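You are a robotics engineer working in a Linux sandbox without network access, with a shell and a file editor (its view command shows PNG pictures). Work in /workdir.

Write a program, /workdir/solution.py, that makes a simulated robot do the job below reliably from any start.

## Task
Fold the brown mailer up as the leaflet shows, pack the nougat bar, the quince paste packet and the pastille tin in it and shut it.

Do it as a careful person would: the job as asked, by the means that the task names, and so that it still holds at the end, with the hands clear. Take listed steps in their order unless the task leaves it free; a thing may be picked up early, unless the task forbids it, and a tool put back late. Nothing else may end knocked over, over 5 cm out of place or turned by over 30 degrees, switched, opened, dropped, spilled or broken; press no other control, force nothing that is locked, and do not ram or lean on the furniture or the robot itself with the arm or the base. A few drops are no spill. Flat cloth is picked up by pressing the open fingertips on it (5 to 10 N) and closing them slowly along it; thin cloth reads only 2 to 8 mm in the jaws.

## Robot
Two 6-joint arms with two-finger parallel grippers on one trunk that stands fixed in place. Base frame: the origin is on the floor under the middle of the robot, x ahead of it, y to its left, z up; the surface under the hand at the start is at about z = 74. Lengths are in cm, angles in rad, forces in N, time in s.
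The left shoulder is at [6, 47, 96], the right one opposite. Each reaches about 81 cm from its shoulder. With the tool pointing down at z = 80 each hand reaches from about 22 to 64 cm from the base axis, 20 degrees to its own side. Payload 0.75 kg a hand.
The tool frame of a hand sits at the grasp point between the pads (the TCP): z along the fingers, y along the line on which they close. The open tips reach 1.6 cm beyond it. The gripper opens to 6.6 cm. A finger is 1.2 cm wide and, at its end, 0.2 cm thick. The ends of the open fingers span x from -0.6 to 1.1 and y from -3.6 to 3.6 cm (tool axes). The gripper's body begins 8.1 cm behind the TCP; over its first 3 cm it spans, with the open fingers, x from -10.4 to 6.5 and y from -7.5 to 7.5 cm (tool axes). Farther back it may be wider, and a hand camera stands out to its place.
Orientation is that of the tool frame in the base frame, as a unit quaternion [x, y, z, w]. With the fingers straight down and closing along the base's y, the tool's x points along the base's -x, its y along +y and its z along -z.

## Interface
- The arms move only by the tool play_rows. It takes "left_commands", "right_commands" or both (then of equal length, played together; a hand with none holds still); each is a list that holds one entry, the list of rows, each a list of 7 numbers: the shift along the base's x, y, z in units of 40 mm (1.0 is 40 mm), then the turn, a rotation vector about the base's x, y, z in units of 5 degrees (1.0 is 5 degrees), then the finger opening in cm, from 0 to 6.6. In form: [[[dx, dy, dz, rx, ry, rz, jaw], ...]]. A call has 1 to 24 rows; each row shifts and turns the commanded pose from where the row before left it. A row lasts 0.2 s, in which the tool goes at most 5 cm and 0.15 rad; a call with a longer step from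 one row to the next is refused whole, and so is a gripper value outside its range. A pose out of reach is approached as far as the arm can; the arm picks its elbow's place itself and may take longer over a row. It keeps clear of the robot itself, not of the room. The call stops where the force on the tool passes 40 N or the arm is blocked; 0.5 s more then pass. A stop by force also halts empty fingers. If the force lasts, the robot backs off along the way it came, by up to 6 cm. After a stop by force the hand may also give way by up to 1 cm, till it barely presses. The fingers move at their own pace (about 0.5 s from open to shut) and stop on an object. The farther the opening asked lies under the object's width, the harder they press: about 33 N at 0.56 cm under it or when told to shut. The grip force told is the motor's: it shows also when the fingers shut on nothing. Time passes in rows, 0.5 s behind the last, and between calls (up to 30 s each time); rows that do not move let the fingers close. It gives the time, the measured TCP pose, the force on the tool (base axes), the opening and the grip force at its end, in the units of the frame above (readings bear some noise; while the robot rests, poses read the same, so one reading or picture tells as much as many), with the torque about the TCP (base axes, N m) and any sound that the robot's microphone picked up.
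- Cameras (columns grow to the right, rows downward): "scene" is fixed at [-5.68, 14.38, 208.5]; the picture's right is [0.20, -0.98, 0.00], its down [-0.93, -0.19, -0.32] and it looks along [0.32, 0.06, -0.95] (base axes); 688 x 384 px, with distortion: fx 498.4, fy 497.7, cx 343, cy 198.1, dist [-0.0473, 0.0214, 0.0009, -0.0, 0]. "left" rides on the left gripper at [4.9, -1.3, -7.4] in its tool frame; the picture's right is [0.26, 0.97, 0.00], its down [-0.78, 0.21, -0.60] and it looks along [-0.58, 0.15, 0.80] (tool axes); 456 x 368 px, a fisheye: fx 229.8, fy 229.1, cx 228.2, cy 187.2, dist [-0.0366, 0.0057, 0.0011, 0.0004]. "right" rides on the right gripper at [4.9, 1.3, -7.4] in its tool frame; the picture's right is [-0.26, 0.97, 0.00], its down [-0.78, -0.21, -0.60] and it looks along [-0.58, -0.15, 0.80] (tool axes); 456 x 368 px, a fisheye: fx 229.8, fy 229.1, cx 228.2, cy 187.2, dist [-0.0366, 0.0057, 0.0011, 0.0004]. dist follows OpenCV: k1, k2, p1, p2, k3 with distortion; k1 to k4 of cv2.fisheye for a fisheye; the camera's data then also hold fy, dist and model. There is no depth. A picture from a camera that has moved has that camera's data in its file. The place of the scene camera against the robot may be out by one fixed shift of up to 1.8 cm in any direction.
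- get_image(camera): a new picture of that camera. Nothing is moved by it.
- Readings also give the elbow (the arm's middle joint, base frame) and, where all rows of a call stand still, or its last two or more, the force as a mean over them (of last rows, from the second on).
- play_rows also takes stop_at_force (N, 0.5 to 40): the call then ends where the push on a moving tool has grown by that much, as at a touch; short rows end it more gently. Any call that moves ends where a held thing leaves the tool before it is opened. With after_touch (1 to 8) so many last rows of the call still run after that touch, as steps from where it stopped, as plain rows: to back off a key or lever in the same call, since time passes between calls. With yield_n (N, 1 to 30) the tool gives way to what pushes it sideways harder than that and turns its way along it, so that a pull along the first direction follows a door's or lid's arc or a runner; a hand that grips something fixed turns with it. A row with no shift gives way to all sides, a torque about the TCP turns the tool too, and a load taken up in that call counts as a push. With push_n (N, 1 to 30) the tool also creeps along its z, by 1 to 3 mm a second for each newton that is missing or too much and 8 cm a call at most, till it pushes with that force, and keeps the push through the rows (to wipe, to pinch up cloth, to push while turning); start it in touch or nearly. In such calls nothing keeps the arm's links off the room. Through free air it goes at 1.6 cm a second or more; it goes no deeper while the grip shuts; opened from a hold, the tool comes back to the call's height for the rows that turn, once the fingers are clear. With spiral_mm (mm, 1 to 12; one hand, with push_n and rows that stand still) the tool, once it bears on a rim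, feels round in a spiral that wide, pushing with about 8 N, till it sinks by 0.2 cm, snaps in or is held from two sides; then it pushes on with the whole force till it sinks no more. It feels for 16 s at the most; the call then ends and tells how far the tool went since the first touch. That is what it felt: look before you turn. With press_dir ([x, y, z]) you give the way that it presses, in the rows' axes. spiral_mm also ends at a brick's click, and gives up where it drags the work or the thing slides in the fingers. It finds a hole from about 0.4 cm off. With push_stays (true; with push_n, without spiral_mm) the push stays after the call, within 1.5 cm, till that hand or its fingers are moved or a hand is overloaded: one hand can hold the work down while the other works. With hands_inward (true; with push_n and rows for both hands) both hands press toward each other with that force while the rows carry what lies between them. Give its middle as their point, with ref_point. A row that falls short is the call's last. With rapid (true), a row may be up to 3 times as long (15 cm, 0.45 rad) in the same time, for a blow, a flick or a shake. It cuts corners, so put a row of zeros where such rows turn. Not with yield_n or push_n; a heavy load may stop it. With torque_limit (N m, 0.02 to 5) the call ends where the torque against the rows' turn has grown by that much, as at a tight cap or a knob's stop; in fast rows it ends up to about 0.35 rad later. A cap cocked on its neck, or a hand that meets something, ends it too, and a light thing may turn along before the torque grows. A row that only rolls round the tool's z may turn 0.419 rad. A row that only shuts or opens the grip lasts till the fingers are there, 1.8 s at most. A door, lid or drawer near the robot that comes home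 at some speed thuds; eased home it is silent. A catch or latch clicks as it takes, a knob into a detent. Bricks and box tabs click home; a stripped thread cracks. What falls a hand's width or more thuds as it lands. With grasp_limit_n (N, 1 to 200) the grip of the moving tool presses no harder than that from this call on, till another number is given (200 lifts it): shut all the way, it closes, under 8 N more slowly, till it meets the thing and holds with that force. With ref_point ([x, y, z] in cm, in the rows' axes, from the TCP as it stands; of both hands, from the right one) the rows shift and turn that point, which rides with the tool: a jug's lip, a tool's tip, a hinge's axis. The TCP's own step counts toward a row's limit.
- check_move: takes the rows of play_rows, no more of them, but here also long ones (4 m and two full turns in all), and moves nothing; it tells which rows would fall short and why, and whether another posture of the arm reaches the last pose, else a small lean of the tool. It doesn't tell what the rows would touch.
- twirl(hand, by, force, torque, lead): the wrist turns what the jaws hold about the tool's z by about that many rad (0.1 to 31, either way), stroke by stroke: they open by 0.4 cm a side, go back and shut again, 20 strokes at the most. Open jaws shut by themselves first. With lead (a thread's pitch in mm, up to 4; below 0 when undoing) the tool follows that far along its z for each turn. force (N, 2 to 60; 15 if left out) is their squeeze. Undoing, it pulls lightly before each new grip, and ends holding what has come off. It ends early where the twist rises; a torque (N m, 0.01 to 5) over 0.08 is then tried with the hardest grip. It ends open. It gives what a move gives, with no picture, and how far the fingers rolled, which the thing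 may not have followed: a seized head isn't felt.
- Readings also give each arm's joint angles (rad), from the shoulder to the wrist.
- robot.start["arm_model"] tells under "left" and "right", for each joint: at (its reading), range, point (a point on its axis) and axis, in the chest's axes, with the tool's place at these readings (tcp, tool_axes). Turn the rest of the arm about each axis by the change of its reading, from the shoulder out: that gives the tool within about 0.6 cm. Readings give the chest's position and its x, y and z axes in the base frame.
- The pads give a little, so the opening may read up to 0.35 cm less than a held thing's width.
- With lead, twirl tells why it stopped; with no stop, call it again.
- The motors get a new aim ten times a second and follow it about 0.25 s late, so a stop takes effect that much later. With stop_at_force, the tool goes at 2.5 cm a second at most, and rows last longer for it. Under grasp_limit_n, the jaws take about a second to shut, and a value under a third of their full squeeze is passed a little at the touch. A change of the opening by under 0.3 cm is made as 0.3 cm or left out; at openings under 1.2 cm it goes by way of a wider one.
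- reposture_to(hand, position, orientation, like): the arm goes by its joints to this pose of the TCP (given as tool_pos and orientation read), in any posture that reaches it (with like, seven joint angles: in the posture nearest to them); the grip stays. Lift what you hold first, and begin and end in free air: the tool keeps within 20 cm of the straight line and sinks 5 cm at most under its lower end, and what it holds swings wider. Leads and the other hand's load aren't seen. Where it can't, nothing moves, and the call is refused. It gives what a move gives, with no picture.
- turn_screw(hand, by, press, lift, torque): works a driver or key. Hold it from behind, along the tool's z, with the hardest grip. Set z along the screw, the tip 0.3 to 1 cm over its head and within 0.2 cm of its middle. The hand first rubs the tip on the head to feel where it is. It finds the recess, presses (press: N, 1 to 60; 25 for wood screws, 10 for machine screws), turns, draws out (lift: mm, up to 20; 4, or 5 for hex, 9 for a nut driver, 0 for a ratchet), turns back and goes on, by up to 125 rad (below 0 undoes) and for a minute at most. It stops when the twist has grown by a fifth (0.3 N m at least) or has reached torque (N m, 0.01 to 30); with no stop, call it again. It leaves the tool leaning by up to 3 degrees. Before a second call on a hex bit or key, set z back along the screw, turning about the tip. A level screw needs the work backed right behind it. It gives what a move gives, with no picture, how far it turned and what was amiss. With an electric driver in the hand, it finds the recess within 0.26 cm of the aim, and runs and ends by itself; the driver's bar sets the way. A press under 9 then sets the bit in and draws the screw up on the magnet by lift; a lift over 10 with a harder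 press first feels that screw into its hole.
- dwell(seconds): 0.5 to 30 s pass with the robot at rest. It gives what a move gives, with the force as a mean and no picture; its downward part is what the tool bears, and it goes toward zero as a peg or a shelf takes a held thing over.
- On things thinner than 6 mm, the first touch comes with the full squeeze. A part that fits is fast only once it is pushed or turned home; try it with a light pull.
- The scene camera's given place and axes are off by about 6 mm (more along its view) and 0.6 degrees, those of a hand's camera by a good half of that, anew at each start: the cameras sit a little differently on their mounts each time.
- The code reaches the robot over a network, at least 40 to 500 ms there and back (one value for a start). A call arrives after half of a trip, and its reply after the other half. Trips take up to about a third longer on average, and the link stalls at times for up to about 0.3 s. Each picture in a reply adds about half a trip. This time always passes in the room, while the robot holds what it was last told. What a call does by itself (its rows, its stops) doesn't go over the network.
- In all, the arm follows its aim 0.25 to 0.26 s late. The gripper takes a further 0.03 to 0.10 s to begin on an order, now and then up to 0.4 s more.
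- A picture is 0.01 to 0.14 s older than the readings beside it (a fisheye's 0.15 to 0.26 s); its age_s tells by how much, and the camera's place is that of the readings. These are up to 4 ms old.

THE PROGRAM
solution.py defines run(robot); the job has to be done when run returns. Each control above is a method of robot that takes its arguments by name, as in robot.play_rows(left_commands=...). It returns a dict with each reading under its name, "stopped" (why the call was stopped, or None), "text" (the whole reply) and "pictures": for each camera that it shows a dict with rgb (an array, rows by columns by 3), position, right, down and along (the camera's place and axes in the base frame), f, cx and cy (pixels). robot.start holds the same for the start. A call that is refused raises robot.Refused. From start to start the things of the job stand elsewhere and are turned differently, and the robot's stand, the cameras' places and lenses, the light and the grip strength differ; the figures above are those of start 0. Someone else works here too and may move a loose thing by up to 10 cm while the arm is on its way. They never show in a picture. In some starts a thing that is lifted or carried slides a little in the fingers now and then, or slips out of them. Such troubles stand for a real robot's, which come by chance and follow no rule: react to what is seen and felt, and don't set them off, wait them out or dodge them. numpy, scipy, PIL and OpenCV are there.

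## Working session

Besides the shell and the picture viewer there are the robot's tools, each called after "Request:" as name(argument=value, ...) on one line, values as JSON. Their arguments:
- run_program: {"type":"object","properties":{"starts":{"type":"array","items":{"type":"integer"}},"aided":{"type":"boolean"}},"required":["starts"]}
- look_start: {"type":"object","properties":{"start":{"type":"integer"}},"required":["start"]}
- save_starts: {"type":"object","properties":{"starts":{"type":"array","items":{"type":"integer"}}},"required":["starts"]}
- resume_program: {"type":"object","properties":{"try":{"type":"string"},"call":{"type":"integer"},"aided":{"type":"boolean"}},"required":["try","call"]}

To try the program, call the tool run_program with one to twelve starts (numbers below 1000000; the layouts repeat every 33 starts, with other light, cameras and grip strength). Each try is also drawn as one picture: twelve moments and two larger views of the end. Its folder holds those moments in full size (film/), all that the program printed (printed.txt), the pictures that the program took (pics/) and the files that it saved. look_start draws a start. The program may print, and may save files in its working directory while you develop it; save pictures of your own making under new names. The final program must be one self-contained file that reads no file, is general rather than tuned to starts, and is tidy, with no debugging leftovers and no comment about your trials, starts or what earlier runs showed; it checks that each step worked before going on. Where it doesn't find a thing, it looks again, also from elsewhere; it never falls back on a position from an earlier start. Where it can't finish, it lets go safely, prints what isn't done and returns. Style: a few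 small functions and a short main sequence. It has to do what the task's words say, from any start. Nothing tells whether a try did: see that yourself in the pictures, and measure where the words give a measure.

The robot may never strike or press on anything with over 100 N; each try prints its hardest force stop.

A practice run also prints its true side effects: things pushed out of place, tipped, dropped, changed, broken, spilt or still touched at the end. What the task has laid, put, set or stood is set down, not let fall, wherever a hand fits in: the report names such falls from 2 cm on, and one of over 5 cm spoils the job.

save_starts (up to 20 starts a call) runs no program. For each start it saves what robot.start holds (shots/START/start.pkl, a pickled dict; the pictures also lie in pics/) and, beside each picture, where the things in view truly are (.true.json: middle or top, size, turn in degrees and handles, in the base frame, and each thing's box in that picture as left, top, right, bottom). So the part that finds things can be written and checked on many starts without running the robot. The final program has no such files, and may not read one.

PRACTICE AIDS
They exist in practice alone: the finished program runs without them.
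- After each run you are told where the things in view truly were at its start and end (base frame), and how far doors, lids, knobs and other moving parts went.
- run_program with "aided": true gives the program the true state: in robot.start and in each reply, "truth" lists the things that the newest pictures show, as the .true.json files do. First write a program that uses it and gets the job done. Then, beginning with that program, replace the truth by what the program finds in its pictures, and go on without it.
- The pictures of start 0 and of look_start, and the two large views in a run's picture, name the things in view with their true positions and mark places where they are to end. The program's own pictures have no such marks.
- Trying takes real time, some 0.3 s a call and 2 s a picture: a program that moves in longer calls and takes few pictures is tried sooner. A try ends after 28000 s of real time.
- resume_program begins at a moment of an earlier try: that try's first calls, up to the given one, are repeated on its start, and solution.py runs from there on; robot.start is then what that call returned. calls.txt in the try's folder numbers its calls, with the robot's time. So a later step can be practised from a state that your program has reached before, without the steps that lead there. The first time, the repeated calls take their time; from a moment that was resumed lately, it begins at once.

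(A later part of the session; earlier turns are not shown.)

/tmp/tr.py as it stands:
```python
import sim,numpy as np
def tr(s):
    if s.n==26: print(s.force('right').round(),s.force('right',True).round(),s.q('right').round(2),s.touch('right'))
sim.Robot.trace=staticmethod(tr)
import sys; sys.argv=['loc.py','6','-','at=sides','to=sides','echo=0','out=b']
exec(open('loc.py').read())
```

```bash
cd /workdir && cat motion.py hands.py
```

```text
from itertools import zip_longest

import numpy as np
import cv2
from scipy.optimize import least_squares
from scipy.spatial.transform import Rotation as Rot

X, Y, Z = np.eye(3)
HANDS = ('left', 'right')
JOINTS = [0, 1, 3, 4, 5, 6]                 # the readings list one joint that is fixed
TIP = np.array([0.4, 0.0, 1.55])            # middle of the fingers' ends, in tool axes
SLACK = np.array([0.003, 0.016, 0.008, 0.002, 0.005, 0.002])   # lag of each joint by friction, rad
STIFF = np.array([350, 265, 227, 60, 60, 30]) * 100            # of each joint, N cm per rad


class Failed(Exception):
    pass


def unit(v):
    return np.asarray(v, float) / np.linalg.norm(v)


def turn(axis, deg):
    return cv2.Rodrigues(unit(axis) * np.radians(deg))[0]


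def frame(z, y):
    z = unit(z)
    y = unit(y - z * np.dot(y, z))
    return np.column_stack([np.cross(y, z), y, z])


def rotvec(R):
    return Rot.from_matrix(R).as_rotvec()


class Arm:
    """Kinematics of one arm, and what it was last told."""

    def __init__(self, start, hand):
        model, chest = start['arm_model'][hand], np.array(start['chest position'])
        self.q0 = np.array(model['at'])[JOINTS]
        self.range = np.array(model['range'])[JOINTS]
        self.points = np.array(model['point'])[JOINTS] + chest
        self.axes = np.array([unit(model['axis'][j]) for j in JOINTS])
        self.cross = [np.cross(np.eye(3), a) for a in self.axes]
        self.R0 = Rot.from_matrix(np.array(model['tool_axes']).T).as_matrix()
        self.tip0 = np.array(model['tcp']) + chest + self.R0 @ TIP
        self.hand = hand
        self.zero = np.zeros(6)             # true joint angles less their readings
        self.read(start)
        self.forget()

    def read(self, reply):
        R = Rot.from_quat(reply[self.hand + '_orientation']).as_matrix()
        q = np.array(reply[self.hand + '_joint angles'])[JOINTS]
        self.q = self.ik(reply[self.hand + '_tool_pos'] + R @ TIP, R, q)[0] if abs(q[4]) > 0.3 else q
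        self.opening = reply[self.hand + '_opening']
        self.force = np.array(reply[self.hand + '_force'])

    def fk(self, q):
        R, t, points, axes = np.eye(3), np.zeros(3), [], []
        for a, K, p, d in zip(self.axes, self.cross, self.points, q - self.q0):
            points.append(R @ p + t)
            axes.append(R @ a)
            step = np.eye(3) + np.sin(d) * K + (1 - np.cos(d)) * K @ K
            t, R = t + R @ (p - step @ p), R @ step
        tip, axes = R @ self.tip0 + t, np.array(axes)
        return tip, R @ self.R0, np.vstack([np.cross(axes, tip - np.array(points)).T, axes.T])

    def ik(self, tip, R, q):
        for _ in range(60):
            p, S, J = self.fk(q)
            miss = np.r_[tip - p, 20 * rotvec(R @ S.T)]
            if np.abs(miss).max() < 2e-3:
                break
            J[3:] *= 20
            d = np.linalg.solve(J.T @ J + 0.05 * np.eye(6), J.T @ miss)
            q = q + d * min(1, 0.3 / np.abs(d).max())
        return q, np.abs(miss).max()

    def posture(self, tip, R):
        """Joint angles for a pose, with the wrist bent the usual way; None if it is out of reach."""
        for roll, spin in ((0, 0), (0, 2), (0, -2), (1.5, -1), (-1.5, 1)):
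            q, miss = self.ik(tip, R, np.array([0.8 if self.hand == 'right' else -0.8, 0.5, 1.3, roll, 1.2, spin]))
            if q[4] < 0:
                q = q * [1, 1, 1, 1, -1, 1] + [0, 0, 0, np.pi, 0, np.pi]
            q = (q + np.pi) % (2 * np.pi) - np.pi
            if miss < 0.1 and self.allows(q, 0.03):
                return q
        return None

    def allows(self, q, margin=0):
        return np.all(q - self.zero > self.range[:, 0] + margin) and np.all(q - self.zero < self.range[:, 1] - margin)

    def pose(self):
        return self.fk(self.q + self.zero)[:2]

    def forget(self):
        """Take the command to lie where the arm is, as it does at the start and after a stop."""
        self.told = self.goal = self.turned = self.q    # the command, the same less friction, and where it last turned
        self.way = np.zeros(6)
        self.aim = (*self.pose(), min(6.6, self.opening), np.zeros(3))

    def settle(self):
        """In free air the readings tell where the command lies."""
        sliding = np.abs(self.goal - self.turned) > 0.01
        self.told = self.q + np.where(sliding, SLACK * self.way, np.clip(self.told - self.q, -SLACK, SLACK))
        self.goal = self.q

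    def solve(self, poses):
        """Joint readings for these true poses, plus what the soft joints give under each push."""
        q, goals = self.q + self.zero, []
        for tip, R, _, push in poses:
            q, miss = self.ik(tip, R, q)
            if miss > 0.3 or not self.allows(q):
                raise Failed(f'the {self.hand} hand cannot reach {np.round(tip)} {miss:.1f} {q.round(2)}')
            goals.append(q - self.zero + push @ self.fk(q)[2][:3] / STIFF)
        return goals

    def rows(self, goals, poses):
        """Rows that lead the rubbing joints through these goals."""
        rows, (p0, R0, _) = [], self.fk(self.told)
        for goal, pose in zip(goals, poses):
            change = goal - self.goal
            moved = (np.abs(change) > 0.003) | (change * self.way > 0)
            self.turned = np.where(moved & (change * self.way <= 0), self.goal, self.turned)
            self.way, self.goal = np.where(moved, np.sign(change), self.way), np.where(moved, goal, self.goal)
            self.told, self.aim = goal + SLACK * self.way, pose
            p, R, _ = self.fk(self.told)
            shift, spin = (p - R @ TIP) - (p0 - R0 @ TIP), rotvec(R @ R0.T)
            cut = min(1, 4.9 / (np.linalg.norm(shift) + 1e-9), 0.148 / (np.linalg.norm(spin) + 1e-9))
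            rows.append([float(v) for v in (*shift * cut / 4, *np.degrees(spin) * cut / 5, np.clip(pose[2], 0, 6.6))])
            R1 = Rot.from_rotvec(spin * cut).as_matrix() @ R0
            p0, R0 = p0 - R0 @ TIP + shift * cut + R1 @ TIP, R1
        self.told = self.ik(p0, R0, self.told)[0]
        return rows


def spread(paths, step, angle):
    """Cut the hands' paths into common steps."""
    n = max(map(len, paths.values()))
    paths = {h: p + [p[-1]] * (n - len(p)) for h, p in paths.items()}
    out = {h: [] for h in paths}
    for k in range(1, n):
        legs = {h: (p[k - 1], p[k], rotvec(p[k][1] @ p[k - 1][1].T)) for h, p in paths.items()}
        size = max(max(np.linalg.norm(b[0] - a[0]) / step, np.linalg.norm(w) / angle, np.linalg.norm(b[3] - a[3]) / 6)
                   for a, b, w in legs.values())
        for t in np.linspace(0, 1, 1 + max(1, int(size + 0.999)))[1:]:
            for h, (a, b, w) in legs.items():
                tip, jaw, push = (a[i] + (b[i] - a[i]) * t for i in (0, 2, 3))
                out[h].append((tip, Rot.from_rotvec(w * t).as_matrix() @ a[1], jaw, push))
    return out


class Body:
    """Both arms, moved by the true poses of their fingertips."""

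    def __init__(self, robot):
        self.robot = robot
        self.arm = {h: Arm(robot.start, h) for h in HANDS}
        self.heard = ''

    def note(self, reply):
        for arm in self.arm.values():
            arm.read(reply)
        self.heard += reply['text']

    def move(self, paths, step=2.5, angle=0.11, rest=0, free=False, **options):
        """Take each hand through its waypoints (tip, R, jaw, push); None or a missing item stays as it was."""
        full = {h: [self.arm[h].aim] for h in paths}
        for h, path in paths.items():
            for point in path:
                full[h].append(tuple(a if b is None else b for a, b in zip_longest(full[h][-1], point)))
        poses = {h: p + p[-1:] * rest for h, p in spread(full, step, angle).items()}
        goals = {h: self.arm[h].solve(p) for h, p in poses.items()}
        for k in range(0, len(next(iter(poses.values()))), 24):
            rows = {h + '_commands': [self.arm[h].rows(goals[h][k:k + 24], poses[h][k:k + 24])] for h in paths}
            reply = self.robot.play_rows(**rows, **options)
            self.note(reply)
            if reply['stopped'] or 'out of reach' in reply['text']:
                for h in paths:
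                    self.arm[h].forget()
                raise Failed(f"a move was stopped: {reply['stopped'] or 'out of reach'}")
        for h in paths if free else ():
            self.arm[h].settle()

    def swing(self, hand, tip, R):
        """Waypoints to a pose by way of the joints, so that the wrist turns the way it can."""
        arm = self.arm[hand]
        q0, q1 = arm.q + arm.zero, arm.posture(tip, R)
        if q1 is None:
            raise Failed(f'the {hand} hand cannot reach {np.round(tip)}')
        path = []
        for t in np.linspace(0, 1, int(np.abs(q1 - q0).max() / 0.1) + 2)[1:]:
            p, S, _ = arm.fk(q0 + t * (q1 - q0))
            path.append((np.r_[p[:2], max(p[2], arm.aim[0][2] * (1 - t) + tip[2] * t)], S))
        return path
SIDE = {'left': -1, 'right': 1}
OTHER = {'left': 'right', 'right': 'left'}


def tool(lean, tilt, eye=-Y):
    """Tool axes: the fingers lean `tilt` degrees off the vertical toward `lean`, the camera is on the side `eye`."""
    z = unit([*lean, 0]) * np.sin(np.radians(tilt)) - Z * np.cos(np.radians(tilt))
    return frame(z, np.cross(z, eye))


def polar(r, deg):
    return r * np.array([np.cos(np.radians(deg)), np.sin(np.radians(deg))])


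def finger(point, R, jaw, side):
    """The waypoint that puts the tip of the finger toward `side` on a point."""
    return np.asarray(point, float) - R[:, 1] * np.sign(R[:, 1] @ side) * jaw / 2, R, jaw


class Hands(Body):
    """Moves in the mailer's frame. Points are given for the right hand, and mirrored for the left."""

    def __init__(self, robot):
        super().__init__(robot)
        self.x = unknown()
        for hand, arm in self.arm.items():
            self.x[hand + ' mount'] = camera_mount([View(hand, robot.start['pictures'][hand], arm)])

    def axes(self, hand):
        return turn(Z, self.x['pose'][3]) * [SIDE[hand], 1, 1]

    def at(self, hand):
        return (self.arm[hand].pose()[0] - self.x['pose'][:3]) @ self.axes(hand)

    def aim(self, hand):
        return (self.arm[hand].aim[0] - self.x['pose'][:3]) @ self.axes(hand)

    def placed(self, hand, path):
        B, out = self.axes(hand), []
        for p, R, jaw, push in (tuple(w) + (None,) * (4 - len(w)) for w in path):
            out.append((None if p is None else self.x['pose'][:3] + B @ p,
                        None if R is None else B @ R * [1, SIDE[hand], 1], jaw, None if push is None else B @ push))
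        return out

    def go(self, hand, *path, **how):
        self.move({hand: self.placed(hand, path)}, **how)

    def flight(self, hand, first, *path):
        tip, R, jaw, _ = self.placed(hand, [first])[0]
        return [(*w, jaw) for w in self.swing(hand, tip, R)] + self.placed(hand, path)

    def fly(self, hand, *path):
        """A quick move through free air."""
        self.move({hand: self.flight(hand, *path)}, step=4, angle=0.14, rest=1, free=True)

    def wait(self, seconds):
        self.note(self.robot.dwell(seconds=seconds))

    def view(self, camera):
        return View(camera, self.picture(camera), self.arm.get(camera))

    def picture(self, camera):
        return self.robot.get_image(camera=camera)['pictures'][camera]

    def look(self, *hands, creases={}):
        """Find the mailer again: roughly from above, then closely with these hands' cameras."""
        views = [self.view(c) for c in ('scene', *hands)]
        self.x, _ = fit(views[:1], self.x, {'pose': [2, 2, 0.001, 6]}, (12, 7, 4, 2.5))
        self.x, support = fit(views, self.x, {'pose': [0.5, 0.5, 0.001, 1.5], **creases}, (8, 4, 2.5))
        return support

    def calibrate(self):
        """Find the joints' offsets from pictures of the flat blank."""
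        views = []
        for point, R in (((13, -3, 12), tool((-1, 0), 5)), ((17, 6, 7), tool((-1, 0), 40)),
                         ((14, 0, 10), tool((-1, 0.5), 15, (1, 0, 0)))):
            self.move({h: self.flight(h, (point, R, 6.6)) for h in HANDS}, step=4, angle=0.14, rest=1, free=True)
            views += [self.view(h) for h in HANDS]
        for hand in HANDS:
            self.x[hand + ' mount'] = camera_mount([v for v in views if v.name == hand])
        self.x, support = fit(views, self.x, {'pose': [1, 1, 0.001, 2], 'left joints': 0.03, 'right joints': 0.03},
                              (30, 20, 12, 6, 3, 2.5))
        for hand, arm in self.arm.items():
            arm.zero = self.x[hand + ' joints']
            arm.aim = arm.pose() + arm.aim[2:]
        self.x, _ = fit([self.view('scene')], self.x, {'scene': [1.3, 1.3, 1.3, 0.01, 0.01, 0.01]}, (16, 10, 6, 3, 2.5))
        return support

    def hold(self, hand, u, v, R, force=18):
        """Press the card on the table with the shut fingers, and keep it so."""
        self.fly(hand, ((u, v, 10), R, 0), ((u, v, 3),))
        self.go(hand, ((u, v, 0.4),), (None, None, None, -force * Z), step=1.2)

    def away(self, *hands, by=(0, 0, 7)):
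        """Take hands off the work, and to their own sides, from where their cameras see the mailer."""
        path = {}
        for hand in hands:
            start = self.aim(hand)
            path[hand] = self.placed(hand, [(None, None, None, 0 * Z), (start + 1.5 * unit(by),), (start + by,)])
        self.move(path)
        self.move({h: self.flight(h, ((17, -1, 14), tool((-1, 0), 22), 6.6)) for h in hands}, step=4, angle=0.14, rest=1, free=True)
```

```bash
cd /workdir && cat steps.py exp.py
```

```text
FLAT = {**dict.fromkeys(CREASES, 0.0), 'pose': np.zeros(4)}


def ramp(a, *knots):
    """Interpolate in a table whose first column is a."""
    return [np.interp(a, [k[0] for k in knots], column) for column in list(zip(*knots))[1:]]


def riding(panel, point, R, angles):
    """Where a point and axes given on the flat blank go when the creases take these angles."""
    S, t = fold({**FLAT, **angles})[panel]
    return S @ point + t, S @ R


def drag(b, goal):
    """Slide the blank toward a pose, with a fingertip on each side flap."""
    R, start = tool((-1, 0.35), 18), b.x['pose']
    b.move({h: b.flight(h, ((14, 0, 7), R, 0), ((14, 0, 2.5),)) for h in HANDS}, step=4, angle=0.14, rest=1, free=True)
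    path = {h: b.placed(h, [((14, 0, 1),), ((14, 0, 0.4),)]) for h in HANDS}
    for t in np.linspace(0, 1, 6):
        b.x['pose'] = start + t * (goal - start)
        for h in HANDS:
            path[h] += b.placed(h, [((14, 0, 0.4), R, 0, -7 * Z)])
    b.move(path, step=1.5, rest=1)
    b.show('dragged', 'left', False)  #dev
    b.move({h: b.placed(h, [(None, None, None, 0 * Z), ((14, 0, 2),), ((15, 0, 10), None, 6.6)]) for h in HANDS}, free=True)
    b.see(*HANDS)


def shift(b, x, y, yaw):
    goal = np.array([x, y, TABLE, yaw])
    for _ in range(3):
        if np.all(np.abs(b.x['pose'] - goal) < (0.8, 1.5, 1, 3)):
            return
        drag(b, goal)


def lift_edge(b, hand, edge, out, lean, top, squeeze, press, slide=0.5):
    """Crease a flat panel: one fingertip presses at the crease, the other nips the free edge, and the hand rolls up."""
    out = np.array([*out, 0.0])
    edge, axis = np.array([*edge, 0.55 * np.sin(np.radians(lean))]), np.cross(out, Z)
    along = axis * np.sign(axis @ (-1, 1, 0))
    R = tool(along[:2], lean, -along)

    def outer(d, z, a):
        return finger(edge + d * out + z * Z, turn(axis, a) @ R, 6.6, out)

    b.fly(hand, outer(1, 6, -5), outer(0.7, 1.5, -5))
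    b.see(hand)
    b.go(hand, outer(0.7, 0.8, -6), outer(0.7, 0, -6), (None, None, None, -2 * Z), outer(-slide, 0, -5), step=0.5, grasp_limit_n=squeeze)
    b.log('touch', hand, edge, out)  #dev
    edge += out * min(0, (b.at(hand) - outer(0, 0, -5)[0]) @ out)
    b.go(hand, (*outer(-0.3, 0, -3), -9 * Z), (None, None, 6.2), angle=0.03, rest=2)
    b.log('shut', hand, edge, out)  #dev
    push = -np.clip(9 + press - b.arm[hand].force[2], 4, 24) * Z
    b.go(hand, (None, None, None, push), *[(*finger(edge - 6.6 * out + CARD * Z, turn(axis, a) @ R, 6.3, -out)[:2], 4)
                                           for a in (0, 1.5, 3, 6, top)], angle=0.05)
    b.log('top', hand, edge, out, True)  #dev


def crease(b, name, *how, tries=((4, 18), (6, 21), (5, 18))):
    for forces in tries:
        print('  crease', name, forces)  #dev
        try:
            lift_edge(b, *how, *forces)
        except Failed as why:
            print(why)  #dev
        hand, (u, v), (du, dv) = how[:3]
        b.go(hand, (None, None, 6.6), grasp_limit_n=200)
        p = b.at(hand)
        b.go(hand, (None, None, None, 0 * Z), (p + (0.5 * du, 0.5 * dv, 1),), (p + (2 * du, 2 * dv, 5),),
             ((u - 2 * du, v - 2 * dv, 9), tool((-1, 0), 25) if dv == 0 else tool((-1, 0), 25, X)), free=True)
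        b.see(hand)
        b.show('off', hand)  #dev
        if b.x[name] > 9:
            return
    raise Failed(f'the {name} panel could not be lifted')


def place(b):
    b.calibrate()
    b.bias = b.x['pose'] - b.pose(); b.seed = int(abs(b.bias[3]) * 1e4); print('calib', b.bias, np.degrees(b.x['left joints']), np.degrees(b.x['right joints']))  #dev
    shift(b, 31.5, 0, -97)


def crease_sides(b):
    crease(b, 'left inner', 'left', (22.92, 0), (1, 0), 8, 44)
    b.away('left')
    crease(b, 'right inner', 'right', (22.92, 0), (1, 0), 8, 44)
    crease(b, 'right wing', 'right', (13.9, 18.8), (1, 0), 36, 35)


def crease_front(b):
    shift(b, 38.7, 1, -93)
    b.away('left')
    crease(b, 'front', 'right', (6, -12.1), (0, -1), 30, 42,
           tries=b.order((12, 26, 0.8), (14, 26, 0.8), (12, 23, 0.8), (16, 28, 0.8)))


GRIP = np.array([10.2, 16.3, CARD / 2]), turn(Z, 10) @ tool((-1, 0), 90)


def take_wing(b):
    """Pinch the right wing, which stands a little off the table."""
    p, R = riding('right wing', *GRIP, {'right wing': 40})

    def under(u, z):
        return finger((u, p[1] + (u - p[0]) * R[1, 2] / R[0, 2], z), R, 6.6, X)

    b.fly('right', under(15.4, 4), under(14.9, 1.6))
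    b.go('right', under(14.6, 0.5), under(13.2, 0.5), under(p[0] + 0.6, 0.9), step=0.9)
    b.show('under', 'right')  #dev
    b.go('right', (p, R, 0), step=0.7, rest=2)
    b.show('pinch', 'right')  #dev


def fold_front(b):
    b.hold('left', -1, 2.3, tool((-1, 0), 36), 20)
    b.show('hold', 'left', False)  #dev

    def behind(a):
        r, low, tilt, jaw = ramp(a, (8, 6.1, 0.3, 8, 6.6), (20, 6.1, 1.2, 8, 6.6), (45, 6.2, 1.3, 8, 6.6), (70, 5.6, 0.3, 10, 5), (110, 5, 0, 15, 3))
        p = polar(r, a) + polar(CARD / 2, a - 90) - (0, low)
        return finger((3.5, -5.65 - p[0], p[1] + CARD / 2), turn(Y, 27) @ tool((0, 1), tilt, X), jaw, -Y)

    p, R, jaw = behind(8)
    b.fly('right', (p + (0, -1.1, 7), R, jaw), (p + (0, -1.1, 1.5),))
    b.go('right', (p - 1.1 * Y,), *map(behind, np.linspace(8, 95, 8)), step=1.2)
    b.show('front 95', 'right', peek=True)  #dev
    top = b.pick(152, 156)
    b.go('right', *map(behind, np.linspace(95, top, 6)), (None, None, None, (0, 2, -4)), step=1, rest=3)
    b.show(f'front max {top}', 'right', peek=True)  #dev
    b.wait(14)
    b.show('dwelt', 'right', False, peek=True)  #dev
    b.go('right', (None, None, None, 0 * Z), *map(behind, (130, 105, 80)), step=2)
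    b.away(*HANDS, by=(2, 0, 9))
    b.see(*HANDS)
    b.show('out', 'right')  #dev


def fold_back(b):
    """Carry the lid forward by its wing, which folds the back wall."""
    b.hold('left', -3, -2.2, tool((-0.6, 1), 15, Y), 22)
    b.show('hold', 'left', False)  #dev
    b.see('right')
    take_wing(b)

    def carried(back, lid, wing):
        return riding('right wing', *GRIP, {'back': back, 'lid': lid, 'right wing': wing})

    b.go('right', *[carried(a, *ramp(a, (0, 0, 40), (50, 0, 25), (72, 0, 18), (138, -86, -15))) for a in np.linspace(0, 138, 14)],
         (None, None, None, (0, -2, -7)), step=1.5, rest=3)
    b.show('back max', 'right', peek=True)  #dev
    b.wait(12)
    b.show('dwelt', 'right', False, peek=True)  #dev
    b.go('right', (*carried(120, -78, -15), None, 0 * Z), carried(100, -66, -12), carried(80, -50, -8), step=2)
    let_go(b, 'right', 4.5)
    b.away(*HANDS, by=(2, 0, 8))
    b.see(*HANDS)
    b.show('out', 'right')  #dev


def fold_ear(b, hand, w):
    """Sweep an ear inward with the shut fingers; w is 1 at the back and -1 at the front."""
    def behind(a):
        p = polar(3.6, a) + polar(0.7 if a < 60 else 0.35, a - 90)
        z, = ramp(a, (30, 1.6), (80, 2.2), (160, 1.3))
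        return (9 + p[0], w * (5.65 - p[1]), z), tool((-1, 0.2), 44), 0

    wall = 'back' if w > 0 else 'front'
    v = w * (8 + 4 / np.tan(np.radians(b.x[wall] - 4)) - 0.09 * min(0, b.x[f'{hand} {wall} ear']))
    b.fly(hand, ((19, v, 7), *behind(0)[1:]), ((16.5, v, 2),))
    b.go(hand, ((12.6, v, 1.6),), *map(behind, np.linspace(0, 170, 15)), step=1.5, rest=1)
    b.show('ear', hand, peek=True, at=(5, 0, 3), zoom=1.4)  #dev
    b.go(hand, behind(145), behind(120), behind(90), ((14, w * 2.5, 2.5),), ((19, w * 2.5, 6),), free=True)


def fold_ears(b, hand):
    for w in (1, -1):
        fold_ear(b, hand, w)
    b.see(hand)
    b.show('out', hand, at=(5, 0, 3), zoom=1.4)  #dev


def nudge_front(b, hand):
    """Push the front wall upright, so that it comes to rest from the inside."""
    b.fly(hand, ((6, -10, 11), turn(Y, 27) @ tool((0, 1), 10, X), 0), ((5, -9.5, 5.5),))
    b.go(hand, ((5, -6, 5.5),), step=1, rest=2)
    b.show('nudge', hand, peek=True)  #dev
    b.go(hand, ((5, -8, 5.5),), ((8, -8, 11),), step=1.5, free=True)
    b.show('nudged', hand, False, peek=True)  #dev


def hold_back(b, hand):
    """Pinch the back wall from the side, across its flat ear, and stand it upright."""
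    def grip(u, a):
        return riding('back', (u, 8.65, CARD / 2), turn(X, -90) @ tool((-1, 0), 56, X), {'back': a})

    a = b.x['back']
    p, R = grip(18, a)
    b.fly(hand, (p + 6 * Z, R, 4.5), (p,))
    b.go(hand, grip(7.7, a), step=1.5)
    b.show('astride', hand, peek=True, eye=(-38, -20, 30), at=(-5, 0, 6))  #dev
    b.go(hand, (None, None, 0), rest=2)
    b.go(hand, (None, None, None, -5 * Z), (*grip(7.7, (a + 90) / 2), None, -9 * Z), grip(7.7, 91), angle=0.07, rest=2)
    b.show('upright', hand, peek=True, eye=(-38, -20, 30), at=(-5, 0, 6))  #dev


def hold_front(b, hand):
    """Pinch the front wall from above, and press the box on the table with it."""
    R = tool((-1, 0), 30, X)
    b.fly(hand, ((8, -6, 12), R, 3.5), ((6.6, -6, 8),))
    b.go(hand, ((4.2, -5.8, 3.6),), (None, None, 0), step=1.5, rest=2)
    b.go(hand, (None, None, None, -14 * Z))
    b.show('front held', hand, peek=True)  #dev


def let_go(b, hand, jaw=4):
    """Open a pinch and draw the fingers off along themselves."""
    b.go(hand, (None, None, None, 0 * Z))
    b.go(hand, (None, None, jaw), rest=1)
    b.go(hand, (b.aim(hand) - 8 * b.axes(hand).T @ b.arm[hand].aim[1][:, 2],), free=True)


def tips(P, Q):
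    """The waypoint that puts the inner fingertip at P and the outer at Q, both given as (u, z)."""
    d = np.subtract(Q, P)
    tilt = np.degrees(np.arctan2(-d[1], d[0]))
    v, lean = ramp(tilt, (5, -0.5, 22), (28, 0, 0))
    return (P[0] + d[0] / 2, v, P[1] + d[1] / 2), turn(Y, tilt) @ tool((0, 1), lean), np.hypot(*d)


def on_flap(outer, bend, along):
    """A place (u, z) on the outside of the inner wall, `along` from its crease."""
    return ((9.33, CARD / 2) + polar(6.51, outer) + polar(0.66, outer + bend / 2) + polar(along, outer + bend)
            + polar(CARD / 2, outer + bend - 90))


def round_wall(r, a):
    """The waypoint that puts the shut fingertips at this distance and angle from the outer wall's crease."""
    u, z = polar(r, a)
    return (9.5 + u, 0, z + CARD / 2), tool((-1, 0), 48), 0


def raise_wall(b, hand):
    """Get under the flap's edge and swing it up; then push the outer wall itself upright, and let it spring back."""
    chord = np.linalg.norm(on_flap(0, b.x[hand + ' top'] + b.x[hand + ' inner'], 6.42) - (9.5, 0))
    arc = [round_wall(chord - d, a) for d, a in ((0.6, 2.5), (1.2, 10), (1.6, 22), (2, 36), (2.3, 50), (2.4, 65), (2.4, 80))]
    b.fly(hand, round_wall(17, 15), round_wall(16, 7))
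    b.go(hand, round_wall(14.5, 2.3), *arc, step=1)
    b.show('swung', hand, peek=True)  #dev
    b.go(hand, round_wall(11, 60), round_wall(11.5, 30), round_wall(9, 11), round_wall(7, 12), step=2.5)
    b.show('under', hand, peek=True)  #dev
    b.go(hand, *[round_wall(5.5, a) for a in (17, 30, 45, 60, 75, 88, 97)], step=1.1)
    b.show('pushed', hand, peek=True)  #dev
    b.go(hand, round_wall(5.6, 80), round_wall(5.6, 55))
    b.show('back', hand, peek=True)  #dev


def roll(b, hand):
    """Carry the flap up, over and down with one finger while the other backs the outer wall; then pinch the two walls."""
    kw = dict(eye=(9, -24, 26), at=(10 * SIDE[hand], 0, 4), zoom=1.3, peek=True)  #dev
    path = [round_wall(5.8, 70), round_wall(5.8, 86), tips((10, 7.6), (10.6, 5.8))]
    for outer, bend, along, z in ((88, 45, 3, 5.8), (88, 70, 3.2, 5.2), (88, 95, 3.3, 4.7), (88, 120, 3.4, 4), (88, 145, 3.7, 3.4),
                                  (89, 165, 4.1, 2.9)):
        path.append(tips(on_flap(outer, bend, along), polar(z, outer) + (9.5, CARD / 2)))
    for k in range(0, 9, 3): b.go(hand, *path[k:k + 3], step=0.7); b.show('roll', hand, **kw)  #dev
    b.heard = ''
    b.go(hand, ((9, -0.5, 2.4), turn(Y, -7) @ tool((0, 1), 22), 0), rest=4)
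    b.show(f'pinch {b.arm[hand].opening}', hand, **kw)  #dev
class Job(devify(Hands)):
    bias=np.zeros(4); seed=0
    def see(s,*cams):
        if not LOCAL: s.picture('scene')
        s.cheat(); n=s.look(*cams); d=s.x['pose']-s.pose()-s.bias; print('  look',n,d[[0,1,3]])
        if np.abs(d[:2]).max()>.6 or abs(d[3])>2.5: s.x['pose']=s.pose()+s.bias; print('  LOST')
    def order(s,*V): i=PAR.get('var',0) if LOCAL else s.seed; return [V[(i+j)%len(V)] for j in range(len(V))]
    def pick(s,*V): return s.order(*V)[0]
    def log(s,tag,hand,edge,out,snap=False):
        a=s.arm[hand]; R=s.axes(hand).T@a.pose()[1]; y=R[:,1]*np.sign(R[:,1]@out); o=s.at(hand)+y*a.opening/2-edge
        print('  ',tag,'jaw',a.opening,'out %.2f z %.2f'%(o@out,o[2]),'F',(a.force@s.axes(hand)).round(),s.state())
        if snap and LOCAL: s.robot.snap(tag)
class Start(Job):
    def __init__(s,robot): super().__init__(robot); s.x['pose']=s.pose()
def rears(b):
    b.hold('left', 3.6, -2.2, tool((-1, 0), 22, X)); b.show('hold','left',False); fold_ears(b,'right')
def pinch(b): b.away('left',by=(1,0,10)); b.see('left'); hold_back(b,'left'); b.show('held','right',False)
def switch(b): let_go(b,'right'); b.see('right'); b.show('rolled','right',peek=True); hold_front(b,'right'); let_go(b,'left'); b.away('left',by=(1,0,3)); b.see('left'); b.show('switched','left')
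def free(b):
    for h in HANDS: let_go(b,h); b.away(h,by=(1,0,3))
    b.see(*HANDS); b.show('free','right')
STEPS=[('place',place),('sides',crease_sides),('crease',crease_front),('front',fold_front),('back',fold_back),('rears',rears),
 ('rwall',lambda b:(nudge_front(b,'right'),raise_wall(b,'right'))),('pinch',pinch),('rroll',lambda b:roll(b,'right')),('switch',switch),('lears',lambda b:fold_ears(b,'left')),('lwall',lambda b:raise_wall(b,'left')),('lroll',lambda b:roll(b,'left')),('free',free)]
def run(robot): play(Start,robot,STEPS)
```

```bash
cd /workdir && cat vision.py dev.py mk.py l.sh lg.sh loc.py tr.py rp.py
```

```text
TABLE = 74.0
CARD = 0.27


def panels():
    """The blank's panels as (parent, outline), in cm with u to the right and v toward the lid.

    Outlines run anticlockwise and begin with their crease."""
    found = {
        'base': (None, [(-9.33, -5.65), (9.33, -5.65), (9.33, 5.65), (-9.33, 5.65)]),
        'front': ('base', [(9, -5.65), (-9, -5.65), (-9, -12.1), (9, -12.1)]),
        'back': ('base', [(-9, 5.65), (9, 5.65), (9, 12.14), (-9, 12.14)]),
        'lid': ('back', [(-8.25, 12.14), (8.25, 12.14), (8.25, 23.1), (-8.25, 23.1)]),
        'tuck': ('lid', [(-7.85, 23.1), (7.85, 23.1), (7.75, 27.6), (7.1, 28.7), (5.9, 29.15), (-5.9, 29.15),
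                         (-7.1, 28.7), (-7.75, 27.6)])}
    ear = [(9, 12.0), (9, 6.0), (14.35, 6.05), (14.35, 10.35), (12.2, 11.7)]
    half = {
        'outer': ('base', [(9.33, 5.8), (9.33, -5.8), (15.84, -5.8), (15.84, 5.8)]),
        'top': ('outer', [(15.84, 5.45), (15.84, -5.45), (16.5, -5.45), (16.5, 5.45)]),
        'inner': ('top', [(16.5, 5.4), (16.5, -5.4), (22.92, -5.1), (22.92, 5.1)]),
        'front ear': ('front', [(u, -v) for u, v in ear[1::-1] + ear[:1:-1]]),
        'back ear': ('back', ear),
        'wing': ('lid', [(8.25, 22.65), (8.25, 12.55), (9.5, 12.7), (10.6, 13.3), (11.9, 14.3), (13, 15.7),
                         (13.9, 17.1), (13.9, 20.6)])}
    for name, (parent, outline) in half.items():
        mirrored = [(-u, v) for u, v in outline[1::-1] + outline[:1:-1]]
        for side, points in (('right ', outline), ('left ', mirrored)):
            found[side + name] = (side + parent if parent in half else parent, points)
    return {name: (parent, np.array(points, float)) for name, (parent, points) in found.items()}


PANELS = panels()
CREASES = list(PANELS)[1:]


def rim(outline, gap=0.5):
    """Points along an outline, with the outward normal at each."""
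    points, normals = [], []
    for a, b in zip(outline, np.roll(outline, -1, 0)):
        n = max(1, int(np.linalg.norm(b - a) / gap))
        t = unit(b - a)
        points += [(*(a + (b - a) * (k + 0.5) / n), 0) for k in range(n)]
        normals += [(t[1], -t[0], 0)] * n
    return np.array(points), np.array(normals)


RIMS = {name: rim(outline) for name, (_, outline) in PANELS.items()}


def fold(x):
    """Where each panel lies, as (R, t) for points of the flat blank, given the pose and the creases in x."""
    u, v, z, yaw = x['pose']
    place = {'base': (turn(Z, yaw), np.array([u, v, z]))}
    for name in CREASES:
        parent, outline = PANELS[name]
        R, t = place[parent]
        hinge, bend = np.array([*outline[0], CARD / 2]), turn([*(outline[1] - outline[0]), 0], x[name])
        place[name] = R @ bend, t + R @ (hinge - bend @ hinge)
    return place


def cast(place, eye, points):
    """The first panel on the way from the eye to each point: how far (1 is at the point), and its normal."""
    near, normal = np.full(len(points), np.inf), np.zeros((len(points), 3))
    for name, (R, t) in place.items():
        outline = PANELS[name][1]
        origin, rays = (eye - t) @ R, (points - eye) @ R
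        far = (CARD / 2 - origin[2]) / (rays[:, 2] + 1e-12)
        hits = origin[:2] + rays[:, :2] * far[:, None]
        edges = np.roll(outline, -1, 0) - outline
        inward = np.c_[-edges[:, 1], edges[:, 0]] / np.linalg.norm(edges, axis=1)[:, None]
        first = np.all(hits @ inward.T > (outline * inward).sum(1) - 0.12, axis=1) & (far > 0) & (far < near)
        near[first], normal[first] = far[first], R[:, 2]
    return near, normal


class View:
    """One picture, with the readings that place its camera."""

    def __init__(self, name, picture, arm=None):
        self.name, self.data, self.arm = name, picture, arm
        self.at = np.array(picture['position'], float)
        self.axes = np.array([picture[k] for k in ('right', 'down', 'along')], float).T
        self.rgb = cv2.GaussianBlur(np.asarray(picture['rgb'], np.float32), (0, 0), 0.7)
        self.light = self.rgb.mean(-1)
        self.warm = (self.rgb[..., 0] - self.rgb[..., 2]) / (self.rgb.sum(-1) + 15)
        if arm:
            self.q, self.opening = arm.q, arm.opening
            tip, R, _ = arm.fk(arm.q)
            self.at, self.axes = (self.at - tip) @ R, R.T @ self.axes

    def camera(self, x):
        """The camera's place and axes in the base frame."""
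        if not self.arm:
            return self.at + x['scene'][:3], Rot.from_rotvec(x['scene'][3:]).as_matrix() @ self.axes
        tip, R, _ = self.arm.fk(self.q + x[self.name + ' joints'])
        return tip + R @ (self.at + x[self.name + ' mount']), R @ self.axes

    def project(self, camera, points):
        a, b, depth = np.moveaxis((points - camera[0]) @ camera[1], -1, 0)
        k = self.data['dist']
        if self.data['model'] == 'fisheye':
            r = np.hypot(a, b) + 1e-9
            t = np.arctan2(r, depth)
            scale = t * np.polyval([k[3], k[2], k[1], k[0], 1], t * t) / r
            a, b = a * scale, b * scale
        else:
            a, b = a / depth, b / depth
            r2 = a * a + b * b
            scale = np.polyval([k[4], k[1], k[0], 1], r2)
            a, b = (a * scale + 2 * k[2] * a * b + k[3] * (r2 + 2 * a * a),
                    b * scale + 2 * k[3] * a * b + k[2] * (r2 + 2 * b * b))
        return np.stack([a * self.data['f'] + self.data['cx'], b * self.data['fy'] + self.data['cy']], -1)

    def across(self, camera, points, along, outward):
        """The pixels of points on an edge, and the edge's outward normal in the picture."""
        pixels = self.project(camera, points)
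        t = self.project(camera, points + 0.05 * along) - pixels
        normal = t[:, ::-1] * [1, -1] / (np.linalg.norm(t, axis=1)[:, None] + 1e-9)
        out = ((self.project(camera, points + 0.05 * outward) - pixels) * normal).sum(1)
        return pixels, normal * np.where(out < 0, -1, 1)[:, None]

    def profiles(self, image, pixels, normal, reach):
        """The image just inside and just outside of each place up to `reach` pixels across an edge."""
        steps = np.arange(-reach - 1.5, reach + 1.6, 0.5)
        grid = (pixels[:, None] + normal[:, None] * steps[:, None]).astype(np.float32)
        values = cv2.remap(image, grid[..., 0], grid[..., 1], cv2.INTER_LINEAR)
        return steps[3:-3], values[:, :-6], values[:, 6:]


def finger_edges(opening):
    """Points on the outline of the two fingers' ends from TIP, the way along it and the way out of it."""
    found = []
    for s in (-1, 1):
        near, far = (np.array([x, s * (opening / 2 - 0.07), 1.35]) - TIP for x in (0.98, -0.04))
        for p, along, out, span in ((far, near - far, (0, -s, 1), np.linspace(0.2, 0.8, 7)),
                                    (near, (0.18, s * 0.5, -1), (1, s, 0), np.linspace(0.3, 3, 9)),
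                                    (far, (-0.35, s * 0.09, -1), (-1, -s, 0), np.linspace(0.3, 3, 9))):
            found += [(p + np.array(along) * t, along, out) for t in span]
    return np.array(found, float).transpose(1, 0, 2)


def camera_mount(views):
    """How far a hand's camera sits off its stated place, from where the open fingers show."""
    shift = np.zeros(3)
    for reach in (24, 16, 10, 5, 3):
        found = []
        for view in views:
            points, along, out = finger_edges(view.opening)
            pixels, normal = view.across((view.at + shift, view.axes), points, along, out)
            steps, inside, outside = view.profiles(view.light, pixels, normal, reach)
            step = (outside - inside) / (outside + inside + 60)
            good = step.max(1) > 0.05
            found.append((view, points[good], (pixels + normal * steps[step.argmax(1), None])[good], normal[good]))

        def misses(s):
            return np.concatenate([((v.project((v.at + s, v.axes), p) - seen) * n).sum(1) for v, p, seen, n in found] + [s])
        shift = least_squares(misses, shift, loss='cauchy', f_scale=max(0.6, reach / 5)).x
    return shift


def card_edges(view, x, reach, names=PANELS):
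    """Match the panels' edges that should show with steps of colour or shade in the picture.

    Gives for each edge point its panel, its place on the blank, the matched pixel, the normal there and a weight."""
    place, camera = fold(x), view.camera(x)
    which = np.concatenate([[list(PANELS).index(n)] * len(RIMS[n][0]) for n in names])
    flat, out = (np.vstack([RIMS[n][k] for n in names]) for k in (0, 1))
    R, t = (np.array([place[n][k] for n in PANELS])[which] for k in (0, 1))
    out, face = np.einsum('nij,nj->ni', R, out), R[:, :, 2]
    sight = np.einsum('nij,nj->ni', R, flat) + t - camera[0]
    flat[:, 2] = CARD * (((sight * out).sum(1) > 0) == ((sight * face).sum(1) < 0))
    points = np.einsum('nij,nj->ni', R, flat) + t
    along, distance = np.cross(face, out), np.linalg.norm(sight, axis=1)
    aside = np.cross(sight, along)
    aside *= (np.sign((aside * out).sum(1)) / np.linalg.norm(aside, axis=1))[:, None]
    pixels, normal = view.across(camera, points, along, aside)
    behind, other = cast(place, camera[0], points + aside * 0.4)
    hidden = (1 - cast(place, camera[0], points + aside * 0.2)[0]) * distance > 0.8
    free, stepped = np.isinf(behind), np.abs((other * face).sum(1)) < 0.87
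    steps, inside, outside = view.profiles(view.warm, pixels, normal, reach)
    _, lit, beyond = view.profiles(view.light, pixels, normal, reach)
    card = (inside > 0.07) & (inside < 0.33) & (lit > 25)
    colour = (inside - outside) / 0.05 * (outside < 0.11) * (beyond > 0.62 * lit)
    shade = np.abs(lit - beyond) / (lit + beyond + 10) / 0.04 * (outside > 0.07) * (outside < 0.33)
    score = np.where(free[:, None], colour, shade) * card
    best = (np.minimum(score, 4 + 0.1 * score) * (1 - 0.3 * (steps / reach) ** 2)).argmax(1)
    shown = ~hidden & (free | stepped) & (view.profiles(view.light, pixels, normal, 0)[1][:, 0] > 12)
    weight = (score[np.arange(len(best)), best] > 1) * np.where(free, 1, 0.4)
    return [a[shown] for a in (which, flat, pixels + normal * steps[best, None], normal, weight)]


def fit(views, x, spread, reaches=(14, 8, 4, 2.5)):
    """Adjust the entries of x that `spread` names, with their uncertainties, till the model lies on the pictures.

    Gives the new x and the number of edge points that agree with it."""
    sizes = np.cumsum([np.size(x[k]) for k in spread])[:-1]
    scale = np.concatenate([np.broadcast_to(s, np.size(x[k])) for k, s in spread.items()])

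    def state(d):
        return {**x, **{k: x[k] + part.reshape(np.shape(x[k])) for k, part in zip(spread, np.split(d * scale, sizes))}}

    def misses(d):
        y = state(d)
        place = fold(y)
        R, t = (np.array([place[n][k] for n in PANELS]) for k in (0, 1))
        return np.concatenate([((view.project(view.camera(y), np.einsum('nij,nj->ni', R[which], flat) + t[which])
                                 - seen) * normal).sum(1) for view, (which, flat, seen, normal, _) in found])

    d = np.zeros(len(scale))
    for reach in reaches:
        found = [(view, card_edges(view, state(d), reach)) for view in views]
        weight = np.concatenate([edges[4] for _, edges in found])
        miss = misses(d)
        J = np.array([(misses(d + step) - miss) / 0.01 for step in np.eye(len(d)) * 0.01]).T
        start, width = d, reach
        for _ in range(12):
            width = max(0.8, reach / 6, width * 0.7)
            trust = 0.15 * weight / (1 + ((miss + J @ (d - start)) / width) ** 2) ** 2 / width
            d = np.linalg.solve(J.T * trust @ J + np.eye(len(d)), J.T * trust @ (J @ start - miss))
    return state(d), int(((np.abs(misses(d)) < 1.5) & (weight > 0)).sum())


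def unknown():
    x = {name: 0.0 for name in CREASES}
    for hand in HANDS:
        x.update({hand + ' joints': np.zeros(6), hand + ' mount': np.zeros(3)})
    return {**x, 'scene': np.zeros(6), 'pose': np.array([0, 0, TABLE, 0.0])}
import builtins, pickle, copy, base64, zlib
np.set_printoptions(suppress=True,precision=2,linewidth=200)
LOCAL='PAR' in globals()
LOG=open('log.txt','w')
def print(*a):
    builtins.print(*a,file=LOG,flush=True)
    if globals().get('ECHO'): builtins.print(*a)
SHORT={'front':'F','back':'B','lid':'lid','tuck':'tuck'}
for s_,S_ in (('left','L'),('right','R')):
    for a_,b_ in (('outer','o'),('top','t'),('inner','i'),('front ear','fe'),('back ear','be'),('wing','w')): SHORT[s_+' '+a_]=S_+b_
def crease_name(n): return n[13:].replace('wall top','top').replace(' wall','').replace(' flap','').replace('lid wing','wing')
def devify(Base):
  class Dev(Base):
    def __init__(s,robot):
        s.truth={}; s.fresh=set(); s.t=0; s.calls=0; s.shots=[]; s.lags=[]; s.marks={}; s.stops=0; s.take(robot.start); s.model={k:robot.start.get(k) for k in robot.start if k not in('pictures','truth')}; super().__init__(robot)
    def take(s,rep):
        s.fresh=set()
        for t in rep.get('truth',[]) or []: s.truth[t['name']]=t; s.fresh.add(t['name'])
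    def note(s,rep):
        super().note(rep); s.last={k:np.array(v) for k,v in rep.items() if k.endswith('torque')}; s.take(rep); s.t=rep['time_s']; s.calls+=1
        x=[l for l in rep['text'].split('\n') if l and not l.startswith(('left_','right_','chest','time_s','left joints','right joints','stopped','stops so far','left hand out','right hand out','scene','picture'))]
        if x: print('TEXT',x)
        if 'out of reach' in rep['text']: print('TEXT',[l for l in rep['text'].split('\n') if 'out of reach' in l])
    def move(s,paths,**k):
        t0={h:s.arm[h].told for h in paths}; free=k.pop('free',False); super().move(paths,**k)
        for h in paths if free else ():
            a=s.arm[h]; t=a.told; d=dict(h=h,t=s.t,q=a.q,told=t,way=a.way,run=a.goal-a.turned); a.settle(); s.lags.append({**d,'new':a.told})
    def ang(s): return {crease_name(n):t['now'] for n,t in s.truth.items() if 'now' in t}
    def pose(s): m=s.truth['brown mailer']; return np.array([*m['centre'][:2],74,m['yaw']])
    def cheat(s): s.x.update(s.ang())
    def picture(s,c):
        rep=s.robot.get_image(camera=c); s.calls+=1; s.take(rep)
        return rep['pictures'][c]
    def view(s,c):
        v=super().view(c)
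        if not LOCAL:
            s.shots.append(dict(cam=c,pic={**v.data,'rgb':cv2.imencode('.png',np.asarray(v.data['rgb']))[1]},q=getattr(v,'q',None),opening=getattr(v,'opening',None),x=dict(s.x),ang=s.ang(),fresh={crease_name(n) for n in s.fresh},truth=dict(s.truth),t=s.t,tag=getattr(s,'tag','')))
        return v
    def mark(s,name):
        d={k:v for k,v in s.__dict__.items() if k not in('robot','arm','shots','marks','lags')}; d['heard']=''
        s.marks[name]=copy.deepcopy(dict(job=d,arm={h:a.__dict__ for h,a in s.arm.items()})); print('==',name,s.calls,round(s.t))
        if LOCAL: s.robot.store(name,s.marks[name])
    @classmethod
    def restore(cls,robot,mark):
        s=cls.__new__(cls); s.__dict__.update(mark['job']); s.robot=robot; s.shots=[]; s.lags=[]; s.marks={}; s.arm={}; s.stops=0
        for h,d in mark['arm'].items(): s.arm[h]=Arm.__new__(Arm); s.arm[h].__dict__.update(d); 'goal' in d or s.arm[h].forget()
        return s
    def dump(s): pickle.dump(dict(model=s.model,shots=s.shots,lags=s.lags),open('views.pkl','wb')); pickle.dump(s.marks,open('marks.pkl','wb'))
    def state(s):
        m=s.truth.get('brown mailer')
        if not m: return ''
        d=(s.x['pose']-s.pose()-s.bias)[[0,1,3]]; out=[]; said=s.__dict__.setdefault('said',{})
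        for n,t in s.truth.items():
            if 'now' in t and abs(t['now']-said.get(n,0))>2.5: said[n]=t['now']; out.append(f"{SHORT[crease_name(n)]}={t['now']:.0f}")
        return (f"box{d.round(1)}" if (abs(d)>[.35,.35,1.5]).any() else '')+('t%.0f '%m['tilt'] if m['tilt']>1.5 else ' ')+' '.join(out)
    def show(s,tag,h,snap=True,peek=False,**kw):
        a=s.arm[h]; s.tag=tag
        if peek and not LOCAL: s.view('scene')
        e=s.at(h)-s.aim(h); F=a.force@s.axes(h); print(tag,h[0],*(['e',e.round(1)] if abs(e).max()>.35 else []),*(['F',F.round()] if abs(F).max()>13 else []),s.state())
        if snap and LOCAL: s.robot.snap(tag,**kw)
  return Dev
def play(Job,robot,STEPS):
    R=globals().get('RESUME') if LOCAL or robot.start['time_s']>1 else None; names=[n for n,_ in STEPS]; last=globals().get('LAST') or names[-1]
    b=Job.restore(robot,R[1]) if R else Job(robot)
    try:
        for name,step in STEPS[names.index(R[0]) if R else 0:names.index(last)+1]: b.mark(name); step(b)
        b.mark((names+['last'])[names.index(last)+1])
    except Failed as e: print('FAILED',e); b.show('failed','right',peek=True)
    except Exception:
        import traceback; print(traceback.format_exc())
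    finally: print('time',b.t); b.dump()
"""python mk.py [RUN STEP] [to=STEP] [NAME=val]: write solution.py (dev build), to be resumed from that run's mark"""
import sys,pickle,base64,zlib
a=[x for x in sys.argv[1:] if '=' not in x]; kw=dict(x.split('=') for x in sys.argv[1:] if '=' in x)
src='\n\n'.join(open(p).read() for p in open('parts').read().split())+f"\nLAST={kw.pop('to',None)!r}\n"+''.join(f'{k}={v}\n' for k,v in kw.items())
if a:
    m=pickle.load(open(f'runs/{a[0]}/marks.pkl','rb'))[a[1]]; print('resume at call',m['job']['calls'],'t',m['job']['t'])
    src+=f"RESUME={a[1]!r},pickle.loads(zlib.decompress(base64.b64decode({base64.b64encode(zlib.compress(pickle.dumps(m)))!r})))\n"
open('solution.py','w').write(src)
#!/bin/bash
python loc.py "$@" | cut -c1-150 | grep -v "^drag\|look\|^down\|^in " | awk '/!!/{k=$4" "$5" "$6" "$7" "$8; if(s[k]++)next}1' | head -${N:-45}
#!/bin/bash
d=${1:-$(ls -d runs/* | tail -1)}; echo $d; cut -c1-${2:-170} $d/log.txt | grep -v "^press\|^dragged\|  look"
"""python loc.py START [x,y,yaw|-] [par=val ...] [at=STEP to=STEP]: build and run on my stand-in"""
import sim,sys,time,os,traceback,pickle
PARTS=open('parts').read().split(); src='\n\n'.join(open(p).read() for p in PARTS); open('build.py','w').write(src)
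def val(v):
    try: return eval(v,{},{})
    except Exception: return v
a=sys.argv[1:]; pose=eval(a[1]) if len(a)>1 and a[1]!='-' else None; par={k:val(v) for k,v in(x.split('=') for x in a[2:])}
r=sim.Robot(int(a[0]),par,pose); r.key=f"/workdir/tmp/ck_{par.get('ck',a[0])}_"; os.chdir('tmp'); G={'ECHO':par.get('echo',1),'PAR':par,'LAST':par.get('to')}; t=time.time()
if 'at' in par: G['RESUME']=par['at'],r.load(par['at'])
try: exec(compile(src,'/workdir/build.py','exec'),G); G['run'](r)
except Exception: traceback.print_exc()
print('real',round(time.time()-t),'calls',r.n,'hardest',round(r.hard))
if r.film: r.film=r.film[par.get('f0',0):][:30]; r.save(par.get('out','a')+'.png',6)
"""python tr.py CALL HAND loc-args: trace contacts in one call"""
import sim,sys,numpy as np
n,h=eval(sys.argv[1]),sys.argv[2]; n=n if isinstance(n,tuple) else (n,)
def tr(s):
    if s.n in n: print(s.n,s.force(h).round(),s.q(h).round(2),s.touch(h+' finger'),s.touch((h+' rail',h+' d405',h+' eye',h+' motor')))
sim.Robot.trace=staticmethod(tr)
sys.argv=['loc.py']+sys.argv[3:]+['echo=0','out=b']
exec(open('loc.py').read())
import pickle,numpy as np
for p in ('motion.py','vision.py','hands.py'): exec(open(p).read())
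st=pickle.load(open('shots/6/start.pkl','rb'))
np.set_printoptions(precision=2,suppress=True)
def post(hand,p,R,pose=(38.7,1,74,-93)):
    B=turn(Z,pose[3])*[SIDE[hand],1,1]; a=Arm(st,hand); return a.posture(pose[:3]+B@np.array(p,float),B@R*[1,SIDE[hand],1])
if __name__=='__main__':
  for h in HANDS:
    for eye in (-Y,Y):
        print(h,eye,[post(h,p,tool((-1,.45),44,eye)) for p in ((19,9,7),(12.6,6.4,1.6),(9,2,2),(5.4,4.7,1.3))])
```

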